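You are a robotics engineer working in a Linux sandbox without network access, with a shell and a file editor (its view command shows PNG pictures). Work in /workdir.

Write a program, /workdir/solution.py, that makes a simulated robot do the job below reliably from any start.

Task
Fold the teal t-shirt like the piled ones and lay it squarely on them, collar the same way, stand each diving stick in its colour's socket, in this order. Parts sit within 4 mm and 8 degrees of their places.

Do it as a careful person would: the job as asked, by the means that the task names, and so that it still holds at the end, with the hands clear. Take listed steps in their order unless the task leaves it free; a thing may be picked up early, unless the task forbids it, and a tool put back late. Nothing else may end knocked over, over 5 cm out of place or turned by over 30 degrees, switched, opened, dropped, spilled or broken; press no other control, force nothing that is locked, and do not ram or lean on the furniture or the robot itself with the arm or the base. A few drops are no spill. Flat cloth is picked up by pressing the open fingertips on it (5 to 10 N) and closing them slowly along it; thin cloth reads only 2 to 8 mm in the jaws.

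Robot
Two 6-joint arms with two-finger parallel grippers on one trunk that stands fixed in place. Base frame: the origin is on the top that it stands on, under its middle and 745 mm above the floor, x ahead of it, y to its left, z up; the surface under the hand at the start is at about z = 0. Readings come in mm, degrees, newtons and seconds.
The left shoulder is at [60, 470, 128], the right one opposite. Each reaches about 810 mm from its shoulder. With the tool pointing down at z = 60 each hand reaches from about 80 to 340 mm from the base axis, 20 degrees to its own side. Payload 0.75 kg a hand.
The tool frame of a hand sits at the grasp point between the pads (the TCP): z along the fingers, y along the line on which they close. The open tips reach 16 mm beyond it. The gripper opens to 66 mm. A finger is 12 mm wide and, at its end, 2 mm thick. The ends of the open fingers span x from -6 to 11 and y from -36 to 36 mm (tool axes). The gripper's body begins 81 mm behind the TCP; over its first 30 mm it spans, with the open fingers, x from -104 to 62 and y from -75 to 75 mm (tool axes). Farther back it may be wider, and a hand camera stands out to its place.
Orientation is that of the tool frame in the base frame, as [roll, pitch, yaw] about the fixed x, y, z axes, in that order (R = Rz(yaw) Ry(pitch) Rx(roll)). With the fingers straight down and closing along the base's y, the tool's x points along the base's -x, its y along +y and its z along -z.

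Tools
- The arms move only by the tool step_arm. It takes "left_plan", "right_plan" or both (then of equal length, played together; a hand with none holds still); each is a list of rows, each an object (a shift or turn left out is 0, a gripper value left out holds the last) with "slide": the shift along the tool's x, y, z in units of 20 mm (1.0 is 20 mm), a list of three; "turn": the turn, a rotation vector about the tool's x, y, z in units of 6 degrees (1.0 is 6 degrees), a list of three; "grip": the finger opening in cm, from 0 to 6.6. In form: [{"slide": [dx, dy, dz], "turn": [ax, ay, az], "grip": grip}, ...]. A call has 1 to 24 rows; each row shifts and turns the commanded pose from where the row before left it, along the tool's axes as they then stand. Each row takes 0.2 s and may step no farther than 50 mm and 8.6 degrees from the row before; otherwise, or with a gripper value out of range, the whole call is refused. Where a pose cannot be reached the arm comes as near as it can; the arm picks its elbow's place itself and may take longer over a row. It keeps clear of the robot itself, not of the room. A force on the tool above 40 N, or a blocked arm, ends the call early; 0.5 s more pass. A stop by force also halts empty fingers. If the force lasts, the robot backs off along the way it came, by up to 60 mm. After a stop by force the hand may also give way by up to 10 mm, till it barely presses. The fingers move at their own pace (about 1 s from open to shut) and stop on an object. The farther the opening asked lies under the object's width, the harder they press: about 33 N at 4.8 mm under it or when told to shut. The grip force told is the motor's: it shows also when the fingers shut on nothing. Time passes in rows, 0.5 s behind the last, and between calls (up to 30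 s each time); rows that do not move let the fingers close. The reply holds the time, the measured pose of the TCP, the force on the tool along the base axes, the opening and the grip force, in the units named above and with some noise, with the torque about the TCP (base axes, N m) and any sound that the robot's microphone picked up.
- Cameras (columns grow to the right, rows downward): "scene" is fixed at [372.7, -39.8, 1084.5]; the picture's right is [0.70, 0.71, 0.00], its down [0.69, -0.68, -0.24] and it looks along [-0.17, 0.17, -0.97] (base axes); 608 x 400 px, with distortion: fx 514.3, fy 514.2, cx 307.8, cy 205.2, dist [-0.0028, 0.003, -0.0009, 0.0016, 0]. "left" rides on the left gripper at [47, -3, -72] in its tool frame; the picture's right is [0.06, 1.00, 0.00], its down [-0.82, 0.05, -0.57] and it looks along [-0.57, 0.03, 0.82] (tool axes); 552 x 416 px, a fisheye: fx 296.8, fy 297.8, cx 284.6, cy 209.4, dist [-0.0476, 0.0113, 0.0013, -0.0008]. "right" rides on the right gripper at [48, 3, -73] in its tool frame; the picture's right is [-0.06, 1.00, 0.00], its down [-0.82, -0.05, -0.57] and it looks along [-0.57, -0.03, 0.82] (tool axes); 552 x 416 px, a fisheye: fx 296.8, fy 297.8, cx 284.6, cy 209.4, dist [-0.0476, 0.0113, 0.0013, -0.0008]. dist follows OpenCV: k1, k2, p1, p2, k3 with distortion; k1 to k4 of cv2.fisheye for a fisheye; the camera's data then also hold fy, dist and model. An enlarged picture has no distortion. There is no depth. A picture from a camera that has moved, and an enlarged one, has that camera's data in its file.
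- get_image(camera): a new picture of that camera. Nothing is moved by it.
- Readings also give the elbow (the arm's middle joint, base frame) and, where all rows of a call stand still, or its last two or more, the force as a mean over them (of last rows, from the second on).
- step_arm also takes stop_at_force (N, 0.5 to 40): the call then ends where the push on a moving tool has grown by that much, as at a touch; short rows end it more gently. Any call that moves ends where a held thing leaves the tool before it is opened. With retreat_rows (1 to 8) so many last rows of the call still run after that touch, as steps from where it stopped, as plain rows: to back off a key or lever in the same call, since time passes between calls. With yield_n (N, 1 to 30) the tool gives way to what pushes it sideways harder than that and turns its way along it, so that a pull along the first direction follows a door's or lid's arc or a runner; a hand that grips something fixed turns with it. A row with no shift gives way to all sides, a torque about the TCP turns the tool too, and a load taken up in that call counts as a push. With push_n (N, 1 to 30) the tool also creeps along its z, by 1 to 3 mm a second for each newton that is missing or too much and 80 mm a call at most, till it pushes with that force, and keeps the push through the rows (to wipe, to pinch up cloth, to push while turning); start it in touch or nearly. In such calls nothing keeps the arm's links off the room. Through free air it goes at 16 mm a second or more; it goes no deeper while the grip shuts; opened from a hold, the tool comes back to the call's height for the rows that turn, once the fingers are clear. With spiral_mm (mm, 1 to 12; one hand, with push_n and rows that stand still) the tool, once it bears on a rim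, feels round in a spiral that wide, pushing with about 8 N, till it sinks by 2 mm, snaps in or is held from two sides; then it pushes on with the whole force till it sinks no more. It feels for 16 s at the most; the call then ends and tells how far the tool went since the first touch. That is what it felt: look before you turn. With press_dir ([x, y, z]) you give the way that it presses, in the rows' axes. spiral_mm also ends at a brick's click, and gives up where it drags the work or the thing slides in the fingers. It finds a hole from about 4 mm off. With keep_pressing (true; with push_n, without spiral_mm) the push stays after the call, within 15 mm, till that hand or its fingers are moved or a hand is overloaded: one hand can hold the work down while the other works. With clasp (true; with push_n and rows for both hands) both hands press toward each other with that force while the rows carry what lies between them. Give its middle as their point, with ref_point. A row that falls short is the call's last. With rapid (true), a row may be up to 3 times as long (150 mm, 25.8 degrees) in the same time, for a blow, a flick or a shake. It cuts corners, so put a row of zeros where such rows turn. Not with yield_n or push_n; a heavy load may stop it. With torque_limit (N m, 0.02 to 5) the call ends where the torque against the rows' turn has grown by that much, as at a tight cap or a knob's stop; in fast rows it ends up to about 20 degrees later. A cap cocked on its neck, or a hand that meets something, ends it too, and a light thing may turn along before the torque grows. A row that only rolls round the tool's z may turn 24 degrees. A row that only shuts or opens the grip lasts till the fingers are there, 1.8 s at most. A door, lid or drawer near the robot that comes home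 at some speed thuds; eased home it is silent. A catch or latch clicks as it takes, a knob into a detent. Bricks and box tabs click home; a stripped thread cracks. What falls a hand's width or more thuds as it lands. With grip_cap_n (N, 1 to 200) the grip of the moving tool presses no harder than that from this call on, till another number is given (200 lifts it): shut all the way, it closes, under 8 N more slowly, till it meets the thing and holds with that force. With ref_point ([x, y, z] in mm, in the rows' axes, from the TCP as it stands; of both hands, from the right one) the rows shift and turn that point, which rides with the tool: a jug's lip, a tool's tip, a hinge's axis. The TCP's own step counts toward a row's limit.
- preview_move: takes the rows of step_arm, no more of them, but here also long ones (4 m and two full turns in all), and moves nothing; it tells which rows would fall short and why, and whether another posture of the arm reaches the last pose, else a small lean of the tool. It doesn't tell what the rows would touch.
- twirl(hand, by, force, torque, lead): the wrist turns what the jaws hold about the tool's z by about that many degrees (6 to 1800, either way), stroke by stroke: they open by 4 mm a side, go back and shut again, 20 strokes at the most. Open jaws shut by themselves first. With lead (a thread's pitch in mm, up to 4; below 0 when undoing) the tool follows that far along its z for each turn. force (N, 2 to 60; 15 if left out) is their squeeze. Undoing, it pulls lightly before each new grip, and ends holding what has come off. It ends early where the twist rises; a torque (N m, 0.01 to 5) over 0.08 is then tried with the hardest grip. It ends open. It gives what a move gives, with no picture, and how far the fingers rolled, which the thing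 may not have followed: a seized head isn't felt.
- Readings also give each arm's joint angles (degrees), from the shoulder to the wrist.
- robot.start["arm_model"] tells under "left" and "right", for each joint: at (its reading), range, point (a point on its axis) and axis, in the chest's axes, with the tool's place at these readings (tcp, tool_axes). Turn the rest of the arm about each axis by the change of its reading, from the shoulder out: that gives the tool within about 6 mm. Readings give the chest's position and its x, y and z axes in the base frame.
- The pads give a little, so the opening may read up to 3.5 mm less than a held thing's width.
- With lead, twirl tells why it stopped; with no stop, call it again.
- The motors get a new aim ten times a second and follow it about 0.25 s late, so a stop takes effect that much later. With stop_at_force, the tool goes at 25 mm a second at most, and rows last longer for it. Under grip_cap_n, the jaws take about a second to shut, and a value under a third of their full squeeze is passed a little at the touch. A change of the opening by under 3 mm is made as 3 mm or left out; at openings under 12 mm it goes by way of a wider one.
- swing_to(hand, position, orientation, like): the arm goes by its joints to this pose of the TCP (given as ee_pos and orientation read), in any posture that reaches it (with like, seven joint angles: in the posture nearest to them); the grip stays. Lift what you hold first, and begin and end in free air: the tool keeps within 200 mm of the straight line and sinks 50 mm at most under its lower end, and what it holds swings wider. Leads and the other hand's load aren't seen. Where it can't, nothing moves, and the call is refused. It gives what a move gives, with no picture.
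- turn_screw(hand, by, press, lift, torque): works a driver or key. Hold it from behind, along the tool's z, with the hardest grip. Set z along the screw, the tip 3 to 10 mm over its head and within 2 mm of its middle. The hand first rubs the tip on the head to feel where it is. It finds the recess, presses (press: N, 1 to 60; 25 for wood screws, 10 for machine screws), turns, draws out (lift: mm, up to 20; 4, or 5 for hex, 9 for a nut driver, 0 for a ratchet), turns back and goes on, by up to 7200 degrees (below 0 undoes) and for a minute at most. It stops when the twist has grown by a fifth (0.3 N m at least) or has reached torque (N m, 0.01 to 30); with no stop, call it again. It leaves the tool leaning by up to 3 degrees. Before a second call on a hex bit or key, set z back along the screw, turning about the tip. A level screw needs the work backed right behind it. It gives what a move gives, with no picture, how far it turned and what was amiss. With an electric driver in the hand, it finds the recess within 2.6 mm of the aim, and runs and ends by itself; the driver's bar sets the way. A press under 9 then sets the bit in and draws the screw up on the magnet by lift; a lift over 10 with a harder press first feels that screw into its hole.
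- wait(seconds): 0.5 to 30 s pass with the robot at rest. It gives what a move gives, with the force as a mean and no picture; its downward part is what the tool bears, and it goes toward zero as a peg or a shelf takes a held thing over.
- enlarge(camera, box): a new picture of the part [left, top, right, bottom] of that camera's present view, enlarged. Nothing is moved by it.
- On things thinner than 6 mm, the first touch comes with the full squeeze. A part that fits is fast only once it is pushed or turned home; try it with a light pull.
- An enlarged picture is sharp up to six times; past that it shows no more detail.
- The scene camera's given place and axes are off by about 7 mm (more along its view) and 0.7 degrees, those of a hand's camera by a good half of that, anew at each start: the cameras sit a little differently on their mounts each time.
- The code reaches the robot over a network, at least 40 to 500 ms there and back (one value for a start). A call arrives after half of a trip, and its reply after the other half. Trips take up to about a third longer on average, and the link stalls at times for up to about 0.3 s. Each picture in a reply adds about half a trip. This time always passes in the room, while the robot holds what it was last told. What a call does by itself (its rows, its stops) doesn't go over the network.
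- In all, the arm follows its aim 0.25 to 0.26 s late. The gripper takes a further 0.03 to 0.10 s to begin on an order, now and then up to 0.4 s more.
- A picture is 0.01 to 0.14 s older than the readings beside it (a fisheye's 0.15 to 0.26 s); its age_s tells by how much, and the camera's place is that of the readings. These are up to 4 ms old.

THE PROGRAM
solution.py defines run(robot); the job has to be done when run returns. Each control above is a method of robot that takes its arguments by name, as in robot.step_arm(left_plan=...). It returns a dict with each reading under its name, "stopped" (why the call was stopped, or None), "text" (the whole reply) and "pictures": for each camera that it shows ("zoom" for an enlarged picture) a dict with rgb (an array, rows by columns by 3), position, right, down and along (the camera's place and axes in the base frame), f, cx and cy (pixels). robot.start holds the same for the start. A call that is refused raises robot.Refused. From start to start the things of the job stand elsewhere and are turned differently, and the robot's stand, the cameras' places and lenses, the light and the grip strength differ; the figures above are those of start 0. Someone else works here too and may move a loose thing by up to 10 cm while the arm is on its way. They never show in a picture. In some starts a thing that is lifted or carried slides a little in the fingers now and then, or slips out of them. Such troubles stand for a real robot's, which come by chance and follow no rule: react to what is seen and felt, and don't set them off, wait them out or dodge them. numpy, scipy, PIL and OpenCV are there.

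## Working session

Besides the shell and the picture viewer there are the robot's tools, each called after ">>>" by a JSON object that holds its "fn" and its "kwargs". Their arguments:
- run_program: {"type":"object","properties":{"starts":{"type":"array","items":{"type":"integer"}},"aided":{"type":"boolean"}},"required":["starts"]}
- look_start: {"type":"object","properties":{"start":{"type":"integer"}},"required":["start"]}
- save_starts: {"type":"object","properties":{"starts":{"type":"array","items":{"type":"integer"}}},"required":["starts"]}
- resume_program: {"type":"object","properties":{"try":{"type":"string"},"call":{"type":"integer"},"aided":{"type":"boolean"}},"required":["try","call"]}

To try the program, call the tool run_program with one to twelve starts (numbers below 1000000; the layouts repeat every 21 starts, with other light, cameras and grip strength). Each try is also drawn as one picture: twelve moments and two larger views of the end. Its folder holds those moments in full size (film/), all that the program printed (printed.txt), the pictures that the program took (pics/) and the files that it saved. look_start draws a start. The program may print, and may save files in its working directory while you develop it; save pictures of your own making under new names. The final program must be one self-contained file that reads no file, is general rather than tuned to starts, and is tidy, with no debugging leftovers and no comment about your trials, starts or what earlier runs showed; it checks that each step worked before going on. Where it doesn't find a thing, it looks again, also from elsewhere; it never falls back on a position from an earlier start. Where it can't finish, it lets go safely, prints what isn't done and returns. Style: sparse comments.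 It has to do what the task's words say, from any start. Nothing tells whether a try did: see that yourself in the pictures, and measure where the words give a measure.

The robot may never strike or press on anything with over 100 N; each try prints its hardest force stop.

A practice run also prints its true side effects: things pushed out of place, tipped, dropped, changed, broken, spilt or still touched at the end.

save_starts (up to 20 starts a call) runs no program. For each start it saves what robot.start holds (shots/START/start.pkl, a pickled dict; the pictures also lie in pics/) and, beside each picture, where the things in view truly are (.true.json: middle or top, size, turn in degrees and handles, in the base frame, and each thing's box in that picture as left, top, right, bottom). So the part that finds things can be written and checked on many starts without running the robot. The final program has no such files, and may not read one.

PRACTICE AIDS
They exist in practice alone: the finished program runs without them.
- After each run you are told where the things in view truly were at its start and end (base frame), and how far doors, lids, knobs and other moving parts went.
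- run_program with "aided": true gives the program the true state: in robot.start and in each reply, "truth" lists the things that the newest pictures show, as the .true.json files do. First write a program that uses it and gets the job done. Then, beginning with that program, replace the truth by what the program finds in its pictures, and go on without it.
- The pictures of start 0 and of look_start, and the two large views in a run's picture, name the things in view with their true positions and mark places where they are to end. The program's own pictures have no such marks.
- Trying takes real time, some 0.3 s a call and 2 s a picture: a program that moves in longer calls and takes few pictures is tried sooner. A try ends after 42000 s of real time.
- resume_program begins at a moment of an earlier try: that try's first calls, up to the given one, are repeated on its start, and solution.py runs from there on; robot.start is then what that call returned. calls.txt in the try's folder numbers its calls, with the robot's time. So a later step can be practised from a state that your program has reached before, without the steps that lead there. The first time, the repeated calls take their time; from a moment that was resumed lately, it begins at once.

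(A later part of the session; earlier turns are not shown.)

```bash
cd /workdir; ls; ls runs | tail -15; wc -l dev/src/*.py
```

```text
dev
pics
runs
shots
solution.py
start0
023_start205
023_start206
023_start208
024_start211
024_start212
024_start213
024_start214
024_start217
024_start219
024_start220
024_start221
024_start222
024_start224
024_start227
024_start230
   486 dev/src/a_core.py
   131 dev/src/b_marks.py
   234 dev/src/c_sight.py
   210 dev/src/d_cloth.py
   449 dev/src/e_shirt.py
   336 dev/src/f_sticks.py
    31 dev/src/z_main.py
  1877 total
```

```bash
cd /workdir; cat dev/src/e_shirt.py
```

```text
# ---------------------------------------------------------------- folding the shirt

LENGTH, HALF_WIDTH, DIAGONAL, FLAT_AREA = 428.0, 150.0, 405.0, 112000.0
SLEEVE_FOLD, SLEEVE_AT, SLEEVE_BACK, HEM_FOLD, HEM_AT, CREASE = 74.0, 266.0, -20.0, 62.0, 22.0, 208.0
THIN_PINCH, HEM_PINCH, THICK_PINCH, SCOOP, HALF_APART = 26.0, 34.0, 50.0, 35.0, 66.0
FOLD_CORNER, HEM_ON_SLANT = (215, 70), (124, 251)
TIME_ALLOWED, TIME_TO_FOLD = 34000.0, 4000.0
TIME_ALLOWED = 11000.0  #D
ASIDE = vec(250, 330, 280), aim(-40, 90), 66


def roomiest(margins, xs, ys, angles):
    """The frame whose smallest margins are widest."""
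    frames = (Frame((x, y), angle) for x, y, angle in itertools.product(xs, ys, angles))
    best = min(frames, key=lambda frame: np.exp(-np.hstack(margins(frame)) / 15).sum())  #D
    roomiest.margins = np.hstack(margins(best)).round().astype(int).tolist()  #D
    return best  #D
    return min(frames, key=lambda frame: np.exp(-np.hstack(margins(frame)) / 15).sum())  #F


def both(frame, s, w, z):
    """Places for the left and the right hand; s, w and z are each one number or one for each hand."""
    return [at(frame.place(*p[:2]), p[2]) for p in np.broadcast(s, w, z)]


class ShirtJob:
    """Spreads the shirt on its front, folds its sides and its lower half, and turns it over onto the pile."""

    def __init__(self, rig, marks):
        self.rig, self.left, self.right = rig, rig.arms["left"], rig.arms["right"]
        self.deadline = time.time() + TIME_ALLOWED
        rig.move(right=park(rig, "right"))
        self.pile = find_pile(rig)
        self.sticks = vec([p[:2] + (0, d) for p in marks.values() for d in (-60, 0, 60)])
        self.look([(330, -430), (330, -200)])
        self.edge = table_edge(self.shirt.views)
        self.lane = roomiest(self.lane_margins, range(90, 240, 10), range(-440, -100, 10), range(0, 31, 3))
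        rig.log('lane', self.lane.origin, self.lane.angle, 'edge', self.edge, roomiest.margins)  #D
        self.bed = roomiest(self.bed_margins, range(360, 480, 10), range(-180, -40, 10), range(70, 91, 5))
        rig.log('bed', self.bed.origin, self.bed.angle, roomiest.margins)  #D
        self.slant = roomiest(self.slant_margins, range(200, 440, 15), range(-560, -300, 15), range(40, 81, 5))
        rig.log('slant', self.slant.origin, self.slant.angle, roomiest.margins)  #D
        self.hands = Hands(rig, self.pile, self.lane.place(270, 40), self.edge)
        self.lead, self.hem_near, self.draws, self.sleeves = None, None, 0, vec(0, 0)

    def spare_reach(self, points):
        """How much farther the left hand could pinch; beside the pile it has to stay steep to clear it."""
        ways = vec(points).reshape(-1, 2) - self.left.shoulder[:2]
        distances = norm(ways, axis=1)
        camera = self.left.shoulder[:2] + ways * (1 - 112 / distances)[:, None]
        return np.where(off_pile(self.pile, camera) < 20, 708, 746) - distances

    def spare_for_two(self, body):
        """How much reach the left hand has left when it helps to fold the hem up to the shoulders."""
        return self.spare_reach(body.place(16, 58))[0], 768 - self.left.distance(body.place(385, 58))

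    def in_reach(self, places, reach):
        """Places for both hands, shifted as far as the left one needs."""
        way = self.left.shoulder - places[0]
        return places + at(unit(way[:2]), 0) * max(norm(way[:2]) - np.sqrt(reach ** 2 - way[2] ** 2), 0)

    def lane_margins(self, lane):
        """The lane is where the shirt is folded: it starts in the middle of the hem and runs toward the collar."""
        corners = self.pile.places([(s, w) for s in (0, PILE_LENGTH) for w in (-PILE_WIDTH / 2, PILE_WIDTH / 2)])
        return (self.spare_reach(lane.places([(18, 139), FOLD_CORNER])) + (0, 30), vec(self.spare_for_two(lane)) + 12,
                (norm(lane.places([(5, -140), (5, -100), (5, -60)]) - self.right.shoulder[:2], axis=1).min() - 150) * 2,
                self.edge + vec(5, 30) - lane.places([(410, -60), (320, -230)])[:, 0],
                lane.local(corners)[:, 1].min() - HALF_WIDTH + 5,
                lane.local(self.sticks)[:, 1].min() - HALF_WIDTH,
                off_pile(self.pile, lane.places([(230, 195), (320, 230)])).min() / 2 + 45,
                660 - self.right.distance(lane.place(300, 220)),
                lane.place(20, 132)[0] - 85)

    def bed_margins(self, bed):
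        """The bed is where the heap is drawn out into a long bundle: it starts at the bundle's head."""
        head, tail = bed.places([(0, 0), (-410, 0)])
        return (self.spare_reach(head) + 10, off_pile(self.pile, head) - 20, norm(self.sticks - head, axis=1).min() - 25,
                self.edge - 130 - tail[0], self.edge - 50 - head[0], 45 - abs(head[0] - 380) / 5, 30 - head[1] / 10,
                bed.angle / 2)

    def slant_margins(self, slant):
        """The slant is where the shirt is laid by its diagonal: from a corner of the hem to a point of the neck."""
        neck, hem, hanging, sleeve, tail = slant.places([(DIAGONAL, 0), HEM_ON_SLANT, (0, 265), (420, 170), (-20, 0)])
        return (self.spare_reach([neck, hem]) - (-5, 15), off_pile(self.pile, [neck, hem]) - (25, 45),
                norm(hanging) - 160, hem[0] - 92, self.right.distance(hanging) - 130, self.edge - 15 - neck[0],
                norm(self.sticks - neck, axis=1).min() - 30, off_pile(self.pile, sleeve) / 4 + 40,
                55 - abs(slant.angle - 26 - self.lane.angle) / 2, self.right.distance(tail) - 155)

    def look(self, spots=None):
        rig = self.rig
        if norm(rig.pose("left")[0] - ASIDE[0]) > 40:
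            rig.move(left=ASIDE)
        spots = self.lane.places([(60, 20), (300, 110), (280, -130)]) if spots is None else spots
        relief = 5 + PILE_TOP * (off_pile(self.pile, DESK.xy) < -6)
        self.shirt = survey(rig, "right", spots, pick_shirt, relief, [(300, 0), (300, -620), (250, 200), (450, -300)])
        if self.shirt is None:
            raise Trouble("the teal t-shirt was not found")
        t = rig.truth.get('teal t-shirt')  #D
        if t: rig.log('   TRUE', vec(t['own_corners']).astype(int).tolist(), t['neck'], {k: v for k, v in t.items() if k not in ('own_corners', 'neck', 'name', 'corners', 'centre', 'box')})  #D
        return self.look_at_pile() if off_pile(self.pile, self.shirt.outline).max() < 60 else self.shirt

    def look_at_pile(self):
        """Look straight down the pile's corners, where something may hang over."""
        rig, spots = self.rig, self.pile.places([(15, 100), (15, -100), (PILE_LENGTH, -100), (PILE_LENGTH, 100)])
        relief = PILE_TOP + np.interp(self.pile.local(DESK.xy)[..., 0], (0, PILE_LENGTH), (4, 22))
        rig.move(left=ASIDE)
        views = [look_at(rig, "right", at(spot, PILE_TOP), 400) for spot in spots[1:3]]
        rig.move(right=park(rig, "right"))
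        self.shirt = survey(rig, "left", spots, pick_shirt, relief, views=views) or self.shirt
        rig.move(left=ASIDE)
        return self.shirt

    def corners_toward(self, frame, way):
        """The shirt's left and right corner at its near (-1) or far (1) end."""
        return [self.shirt.farthest(vec(way, side) @ frame.axes) for side in (1, -1)]

    def neck_point(self, collar):
        """The point of the neck from which the shirt comes to lie on its front."""
        self.draws = 0
        return collar.place(0, -NECK_POINT if face_up(self.shirt) else NECK_POINT)

    def draw_out(self):
        """Hang the shirt from a corner and lay it down lengthwise; tells whether the right hand could do so.

        If it cannot get at that corner, the left hand brings it over instead.
        """
        hands, shirt, bed = self.hands, self.shirt, self.bed
        collar = find_collar(shirt, 110, 2.7)
        lead, self.lead = self.lead if collar is None else self.neck_point(collar), None
        if lead is not None and abs(shirt.depth(lead)) < 35:
            peak = shirt.farthest(unit(lead - shirt.middle), norm(shirt.outline - lead, axis=1) < 45)
        else:
            peak = find_peak(shirt)
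        out, tail = heading(peak - shirt.middle), bed.place(-410, 0)
        opening, depth = (34, 12) if off_pile(self.pile, shirt.middle) < -50 else (55, 19)
        spot = hands.spot(shirt, peak, depth)
        hand = "right" if hands.gets_at("right", spot, out + 90) or not hands.gets_at("left", spot, out + 90) else "left"
        options = [hands.attitudes(hand, [spot + UP * 6], [out + flip]) for flip in (0, 180)]
        frame = options[int(options[0][0] > options[1][0] + 8)][1][0]
        self.rig.log('DRAW OUT', hand, peak, out, 'lead', lead, 'collar', find_collar.best, [round(o[0]) for o in options])  #D
        hands.pinch(shirt, {hand: (peak, out + 90)}, {hand: frame}, opening, depth)
        if hand == "left":
            hands.carry({"left": [(at(peak, 220), frame)]})
            self.lead = hands.lay_at_refuge("left", 490)
            hands.release(["left"], 45)
            self.look([self.lead, hands.refuge + (0, -80)])
            return False
        toward = self.right.toward(tail)
        hands.carry({"right": [(at(peak, 200), frame), (at(tail, 500), aim(toward, 10))]}, rest=2)
        hands.carry({"right": [(at(tail, 430), aim(toward, 20)), (at(bed.place(-80, 0), 90), aim(bed.angle - 55, 55)),
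                               (at(bed.origin, 30), aim(bed.angle - 45, 65))]}, stride=40)
        hands.release(["right"], 45)
        self.draws, self.lead = self.draws + 1, bed.place(20, 0)
        self.look(bed.places([(-100, 0), (-310, 0)]))
        return True

    def ends_of_bundle(self):
        """Its head, and the corner of its tail that is diagonally opposite when the shirt's back is up."""
        head = self.shirt.farthest(bearing(self.bed.angle))
        return head, self.shirt.farthest(bearing(heading(self.shirt.middle - head) + 36))

    def lay_by_diagonal(self, head, tail):
        """Hang the shirt between a point of its neck and a corner of its hem; laid down sideways, it shows the hem."""
        shirt = self.shirt
        ends = vec([self.hands.spot(shirt, p, 14) for p in (head, tail)])
        span, across = min(norm(ends[0] - ends[1]) - 6, DIAGONAL + 10), heading(head - tail) + 90
        self.rig.log('DIAGONAL', head, tail, span)  #D
        spanned = lambda w, z: both(self.slant, (span, 0), w, z)
        self.hands.transport(shirt, {"left": (head, across), "right": (tail, across)},
                             [[ends + UP * 130, spanned(200, 330), spanned(265, 330)],
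                              [spanned(265, 280), spanned(0, 25)]], 38, 14, 40)
        # Should the hem not show, the same end gets a second chance; after that the ends take turns.
        self.lead = self.slant.place(span + 15 if self.draws == 1 else -15, 0)
        self.hem_near = Frame(self.slant.place(-15, 0), self.slant.angle - 21), 66
        self.look(self.slant.places([(100, 130), (320, 90)]))

    def lay_by_hem(self, hem):
        """Hang the shirt from the corners of its hem and lay it down in the lane."""
        depth = THIN_PINCH / 2 - 2
        half, spot = np.clip(norm(hem[0] - hem[1]) / 2 - depth, 128, 139), self.hands.spot(self.shirt, hem[0], depth)
        if (self.spare_reach(hem[0])[0] < -15 or norm(spot[:2] - hem[0]) > 32
                or not self.hands.gets_at("left", spot, heading(hem[0] - hem[1]) - 90)):
            hem = self.fetch(hem)
        along = heading(hem[0] - hem[1]) - 90
        start = vec([at(self.shirt.inset(p, depth) + bearing(along) * 25, 100) for p in hem])
        self.rig.log('HEM', hem[0], hem[1], norm(hem[0] - hem[1]), 'half', half)  #D
        spanned = lambda s, z: self.in_reach(both(self.lane, s, (half, -half), z), 792)
        lifting = [spanned(s, z) for s, z in ((200, 300), (320, 430), (430, 445), (500, 430))]
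        laying = [spanned(s, z) for s, z in ((500, 290), (420, 230), (80, 50), (18, 22))]
        self.hands.transport(self.shirt, {"left": (hem[0], along), "right": (hem[1], along)},
                             [[start] + lifting, laying], THIN_PINCH, depth, 40)
        self.lead, self.hem_near = None, (Frame(self.lane.place(0, -HALF_WIDTH), self.lane.angle), 110)
        self.look()

    def fetch(self, hem):
        """The right hand takes the hem's left corner to the left hand, if need be onto the pile; returns the hem."""
        shirt, places = self.shirt, DESK.xy[::4, ::4].reshape(-1, 2)
        handy = (self.spare_reach(places) > 30) & (places[:, 0] > 125) & (np.abs(off_pile(self.pile, places) - 8) > 62)
        cost = (norm(places - hem[0], axis=1) + 3 * np.maximum(315 - norm(places - hem[1], axis=1), 0)
                + 2 * np.maximum(shirt.depths[::4, ::4].ravel() + 15, 0) + 1e4 * ~handy)
        to, outward = places[cost.argmin()], unit(unit(hem[0] - hem[1]) + unit(hem[0] - shirt.middle))
        level = PILE_TOP * (off_pile(self.pile, to) < 0)
        self.rig.log('FETCH', hem[0], to - hem[0], 'to', to, level)  #D
        way = [at(hem[0], level + 60), at(to - outward * 70, level + 75), at(to, level + 20)]
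        self.hands.transport(shirt, {"right": (hem[0], heading(outward) + 90)}, [way], 30, 12, 30)
        shirt = self.look([to, shirt.middle, hem[1]])
        corners = shirt.outline[[i for i, _ in shirt.corners(0.45)]]
        gaps = cdist([to + outward * 12, to + unit(hem[1] - to) * min(norm(hem[1] - to), 290)], corners)
        self.rig.log('  fetched', gaps.min(1, initial=np.inf))  #D
        if (gaps.min(1, initial=np.inf) > (45, 90)).any():
            raise Upset("the hem was lost")
        return corners[gaps.argmin(1)]

    def flat_frame(self, hem, skew):
        """The frame of a shirt that lies spread out, with the neck's points at s = LENGTH; else None."""
        middle, square = (hem[0] + hem[1]) / 2, heading(hem[0] - hem[1]) - 90
        collar = find_collar(self.shirt, 150, 4.6, Frame(middle + bearing(square) * (LENGTH - 10), square), 75, 18)
        self.rig.log('collar', collar and (collar.origin, collar.angle, norm(collar.origin - middle), heading(collar.origin - middle)), find_collar.best, 'square', square, 'area', self.shirt.area)  #D
        if collar is None or self.shirt.area < FLAT_AREA or norm(collar.origin - middle) < LENGTH - 48:
            return None
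        axis = heading(collar.origin - middle)
        if (max(abs(wrap(a - axis)) for a in (square, collar.angle)) > skew
                or abs(Frame(middle, axis).local(self.shirt.middle)[1]) > 26):
            return None
        angle = axis + wrap(collar.angle - axis) / 3
        return Frame(collar.origin - bearing(angle) * LENGTH, angle)

    def spread(self):
        """Returns the frame of the shirt once it lies flat on its front."""
        self.hem_near, drapes, turns = None, 0, 0
        while time.time() < self.deadline - TIME_TO_FOLD / 2:
            hem = self.hem_near and find_hem(self.shirt, *self.hem_near)
            if drapes and self.shirt.area > FLAT_AREA:
                hem = self.corners_toward(self.lane, -1)
            body = hem and self.flat_frame(hem, 11 + 3 * drapes)
            if body: self.rig.log('  body', body.origin, body.angle, 'reach', self.spare_reach(body.place(*FOLD_CORNER)), self.spare_for_two(body), 'face up', face_up(self.shirt))  #D
            if body and face_up(self.shirt):
                hem, self.lead = None, self.neck_point(Frame(body.place(LENGTH, 0), body.angle))
            elif body and self.spare_reach(body.place(*FOLD_CORNER))[0] > -75:
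                return body
            elif drapes and not body:
                collar = find_collar(self.shirt, 110, 4.2)
                self.rig.log('  any collar', collar and (collar.origin, collar.angle), find_collar.best)  #D
                if collar is not None and abs(wrap(collar.angle - self.lane.angle)) > 60:
                    hem, self.lead = None, self.neck_point(collar)
            self.hem_near = hem and (Frame(hem[1], heading(hem[0] - hem[1]) - 90), 130)
            try:
                if hem is None or drapes >= 3:
                    self.hem_near, drapes, turns = None, 0, 0
                    if self.draw_out():
                        self.lay_by_diagonal(*self.ends_of_bundle())
                elif face_up(self.shirt) and not drapes + turns:
                    # Hung from the hem's other corner, the shirt turns over.
                    turns += 1
                    self.rig.log('SWAP')  #D
                    self.lay_by_diagonal(self.shirt.farthest(bearing(self.slant.angle - 25)), hem[0])
                else:
                    drapes += 1
                    self.lay_by_hem(hem)
            except Upset as upset:  #D
                self.rig.log('UPSET', upset)  #D
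            except Upset:  #F
                self.look()
        raise Trouble("the t-shirt could not be spread out")

    def follow(self, body, radius=30, turn=18):
        """The body's frame, moved along with the collar."""
        collar = find_collar(self.shirt, 75, 3.6, Frame(body.place(LENGTH, 0), body.angle), radius, turn)
        self.rig.log('  follow', collar and body.local(collar.origin), collar and collar.angle - body.angle, find_collar.best)  #D
        s, w = body.local(self.shirt.outline).T  #D
        self.rig.log('  sides', [(int(w[abs(s - x) < 8].max()), int(w[abs(s - x) < 8].min())) for x in range(15, 420, 48) if (abs(s - x) < 8).any()], 's', s.min(), s.max())  #D
        if collar is None:
            return body
        angle = collar.angle if abs(wrap(collar.angle - body.angle)) > 18 else body.angle
        return Frame(collar.origin - bearing(angle) * LENGTH, angle)

    def persist(self, step, body):
        """Carry out a step of the folding; it is tried again where the shirt has merely moved or been missed."""
        for _ in range(3):
            area, middle = self.shirt.area, self.shirt.middle
            try:
                return step(body)
            except Upset as upset:  #D
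                self.rig.log('UPSET', upset)  #D
            except Upset:  #F
                shift = self.look().middle - middle
                body = self.follow(Frame(body.origin + shift * (norm(shift) > 30), body.angle), 50, 40)
                if abs(self.shirt.area / area - 1) > 0.22:
                    break
        self.lead = self.neck_point(Frame(body.place(LENGTH, 0), body.angle))
        raise Upset("the folding came undone")

    def fold_in(self, body, side, edge, line, least, height, back):
        """Turn the cloth at a point of the edge over the line w = line, and carry it at least that far past it."""
        depth = THIN_PINCH / 2 - 2
        s, w = body.local(self.hands.spot(self.shirt, edge, depth))
        free = side * (w - line) - THIN_PINCH / 2
        radius, middle = (free + max(free, least)) / 2, line - side * max(least - free, 0) / 2
        self.rig.log('FOLD', side, 'at', s, w, 'line', line, 'free', free, 'to', middle - side * radius)  #D
        arc = [at(body.place(max(s, 28) - back * (1 - share) / 2, middle + side * radius * share), z)
               for share, z in ((0.7, 14 + radius / 2), (0, 14 + radius * 0.75), (-0.7, height + radius * 0.35), (-1, height))]
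        self.hands.transport(self.shirt, {"right": (edge, body.angle - side * 90)}, [arc], THIN_PINCH, depth, 28, True)

    def fold_flaps(self, body, edges, lines, leasts, height, back=0):
        folds = [fold for fold in zip((1, -1), edges, lines, leasts) if fold[0] * (body.local(fold[1])[1] - fold[2]) > 26]
        for fold in folds:
            self.fold_in(body, *fold, height, back)
        if folds:
            self.look(body.places([(95, 0), (325, 0)]))
            body = self.follow(body)
        return body

    def fold_sides(self, body):
        s, w = body.local(self.shirt.outline).T
        middle = np.clip((w[s < s.min() + 100].max() + w[s < s.min() + 100].min()) / 2, -10, 10)
        edges = [self.shirt.farthest(side * body.axes[1], np.abs(s - body.local(corner)[0] - HEM_AT) < 6)
                 for side, corner in zip((1, -1), self.corners_toward(body, -1))]
        self.sleeves = np.maximum(self.sleeves, [(side * w[np.abs(s - SLEEVE_AT - 20) < 8]).max() for side in (1, -1)])
        return self.fold_flaps(body, edges, (middle + HEM_FOLD, middle - HEM_FOLD), (48, 48), 16)

    def fold_sleeves(self, body):
        """The sides have drawn the sleeves inward, so these are carried by the length they had lying flat."""
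        s = body.local(self.shirt.outline)[:, 0]
        edges = [self.shirt.farthest(side * body.axes[1], np.abs(s - SLEEVE_AT) < 6) for side in (1, -1)]
        self.rig.log('  sleeves', self.sleeves)  #D
        lengths = np.maximum(self.sleeves - THIN_PINCH + 2 - SLEEVE_FOLD, 70)
        return self.fold_flaps(body, edges, (SLEEVE_FOLD, -SLEEVE_FOLD), lengths, 20, SLEEVE_BACK)

    def end_grips(self, frame, way, depth):
        """Grips for both hands at the shirt's near (-1) or far (1) end, and the s and w of the pinches."""
        s, w = frame.local(self.shirt.outline).T
        end = w[way * s > (way * s).max() - 55]
        if np.ptp(end) > 105:
            middle, apart = (end.max() + end.min()) / 2, np.clip(np.ptp(end) / 2 - 20, 52, HALF_APART)
            grips = {hand: (self.shirt.farthest(way * frame.axes[0], np.abs(w - middle - side * apart) < 4),
                            frame.angle + 180 * (way > 0))
                     for hand, side in (("left", 1), ("right", -1))}
            s, w = frame.local([self.hands.spot(self.shirt, edge, depth) for edge, _ in grips.values()]).T
            if w[0] - w[1] > 80:
                return grips, s, w
        raise Upset("the shirt's end is not square")

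    def draw_over(self, body, s, short):
        """The right hand draws the shirt over by its side, toward the left one."""
        edge = self.shirt.farthest(body.axes[1], np.abs(body.local(self.shirt.outline)[:, 0] - s) < 8)
        to = self.hands.spot(self.shirt, edge, 15)[:2] + body.axes[1] * min(short + 18, 55)
        self.rig.log('NEARER', s, short)  #D
        self.hands.transport(self.shirt, {"right": (edge, body.angle + 90)}, [[at(to, 18), at(to, 16)]], 34, 15, 20)
        self.look(body.places([(95, 20), (325, 20)]))

    def bring_near_end(self, body, inward):
        for allowed in (5, 12, 18):
            _, s, w = self.end_grips(body, -1, 16)
            short = -self.spare_reach(body.place(s[0], w[0]))[0]
            if short < allowed:
                break
            self.draw_over(body, s[0] + inward, short)
            body = self.follow(body, 60)
        return body

    def fold_half(self, body):
        short, depth = -self.spare_for_two(body)[1], HEM_PINCH / 2 - 2
        if short > 12:
            self.draw_over(body, LENGTH - 85, short)
            body = self.follow(body, 70)
        body = self.bring_near_end(body, 15)
        grips, s, w = self.end_grips(body, -1, depth)
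        root = s + HEM_PINCH / 2
        run, shift = 2 * (CREASE - root), self.end_grips(body, 1, depth)[2].mean() - w.mean()
        self.rig.log('HALF', s, w, 'to', root + run, 'shift', shift)  #D
        arc = [self.in_reach(both(body, root + run * f, w + shift * f, 24 + run.mean() * z), 778)
               for f, z in ((0.08, 0.12), (0.28, 0.31), (0.5, 0.38), (0.72, 0.31), (0.92, 0.13), (1, 0))]
        self.hands.transport(self.shirt, grips, [arc], HEM_PINCH, depth, 35, True)
        self.look([body.place(CREASE + 110, 0)])
        return self.follow(body)

    def lay_on_pile(self, body):
        """Hang the folded shirt from its fold and draw it onto the pile."""
        collar = Frame(body.place(LENGTH, 0), body.angle)
        s, w = collar.local(self.shirt.outline).T
        end = w[s < s.min() + 55]
        frame = Frame(collar.origin, collar.angle - heading((200, (end.max() + end.min()) / 2)))
        s, w = frame.local(self.shirt.outline).T
        length, width, depth = -s.min(), np.ptp(w), THICK_PINCH / 2 * np.cos(np.radians(SCOOP))
        self.rig.log('TRANSFER', 'size', length, width, 'angle', frame.angle - collar.angle)  #D
        if abs(length - PILE_LENGTH) > 50 or abs(width - PILE_WIDTH) > 50:
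            raise Upset("the folded shirt is out of shape")
        grips, s, w = self.end_grips(frame, -1, depth)
        free, onto = -s - 6, Frame(self.pile.place(0, 4), self.pile.angle)
        top, end = PILE_TOP + free + 45, free + (PILE_LENGTH - length) / 2 + 8
        lifting = [self.in_reach(both(frame, s + ahead, w, z), 750) for ahead, z in ((35, 75), (80, 175), (100, top))]
        lifting.append(both(onto, 30, w, top))
        laying = [both(onto, end * f, w, PILE_TOP + free * z) for f, z in ((0.2, 0.86), (0.5, 0.58), (0.76, 0.3))]
        laying.append(both(onto, end, w, PILE_TOP + 24))
        ways = [[lifting + [both(onto, start, w, top), both(onto, start, w, PILE_TOP + free + min(start * 0.6, 0))], laying]
                for start in (-25, -5, 15)]
        costs = [self.hands.plan(self.shirt, grips, legs, depth, True, SCOOP)[0] + 25 * i for i, legs in enumerate(ways)]
        self.rig.log('  grips', s, w, 'free', free, 'costs', vec(costs))  #D
        self.hands.transport(self.shirt, grips, ways[np.argmin(costs)], THICK_PINCH, depth, 30, True, SCOOP)
        self.look_at_pile()

    def turn_onto_pile(self, body):
        rig = self.rig
        body = self.bring_near_end(body, 75)
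        rig.move(right=park(rig, "right"))
        self.pile = self.hands.pile = find_pile(rig, self.pile.place(PILE_LENGTH / 2, 0))
        rig.move(left=ASIDE)
        self.lay_on_pile(body)

    def flaw(self):
        """The worst flaw of the shirt's shape and of its place on the pile; 1 is the limit."""
        shirt, size = self.shirt, vec(PILE_LENGTH, PILE_WIDTH)
        frame = squared(shirt.outline, self.pile.angle)[0]
        own, placed = frame.local(shirt.outline), self.pile.local(shirt.outline) - (PILE_LENGTH / 2, 0)
        overhang = np.r_[placed.max(0), -placed.min(0)] - np.tile(size / 2, 2)
        collar = find_collar(shirt, 75, 4.2, Frame(frame.origin, frame.angle + 180), 55, 30)
        sun = coloured(shirt.rgb, "yellow") & shirt.mask
        shape = np.inf if collar is None or not face_up(shirt) else vec(
            *np.abs(np.ptp(own, axis=0) - size) / 22, (1 - shirt.area / np.ptp(own, axis=0).prod()) / 0.18,
            abs(frame.local(collar.origin)[1]) / 22, abs(wrap(collar.angle - frame.angle - 180)) / 13,
            abs(frame.local(DESK.xy[sun].mean(0))[1]) / 17, creases(shirt, sun, frame) / 1350)
        place = vec(overhang.max() / 13, -overhang.min() / 22, abs(wrap(frame.angle - self.pile.angle)) / 8)
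        self.rig.log('RESULT', 'size', np.ptp(own, axis=0), 'overhang far,left,near,right', overhang, 'angle', frame.angle - self.pile.angle, 'shape l,w,fill,collar,turn,sun,crease', shape * 100, 'place', place * 100, find_collar.best)  #D
        self.rig.log('   TRUE', self.rig.truth.get('teal t-shirt'), self.rig.truth.get('folded white t-shirt'))  #D
        for swing, slant in ((-50, 55), (0, 62)): look_at(self.rig, 'left', at(self.pile.place(115, 0), 55), 270, swing, slant, lowest=110); self.rig.log('oblique')  #D
        self.rig.move(left=ASIDE)  #D
        return max(np.max(shape), place.max())

    def run(self):
        """A shirt that ends up untidy is taken off the pile and folded afresh."""
        for attempt in itertools.count():
            self.rig.log('ATTEMPT', attempt)  #D
            try:
                body, self.sleeves = self.spread(), vec(0, 0)
                for step in (self.fold_sides, self.fold_sleeves, self.fold_half, self.turn_onto_pile):
                    body = self.persist(step, body)
                if self.flaw() < 1 + 0.04 * attempt and attempt:  #D
                if self.flaw() < 1 + 0.04 * attempt:  #F
                    return
                collar = Frame(self.pile.origin, self.pile.angle + 180)
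                self.lead = self.neck_point(find_collar(self.shirt, 75, 4.2, collar, 70, 35) or collar)
            except Upset as upset:  #D
                self.rig.log('UPSET', upset)  #D
            except Upset:  #F
                self.look()
            if time.time() > self.deadline - TIME_TO_FOLD:
                raise Trouble("the t-shirt does not lie neatly on the pile")
```

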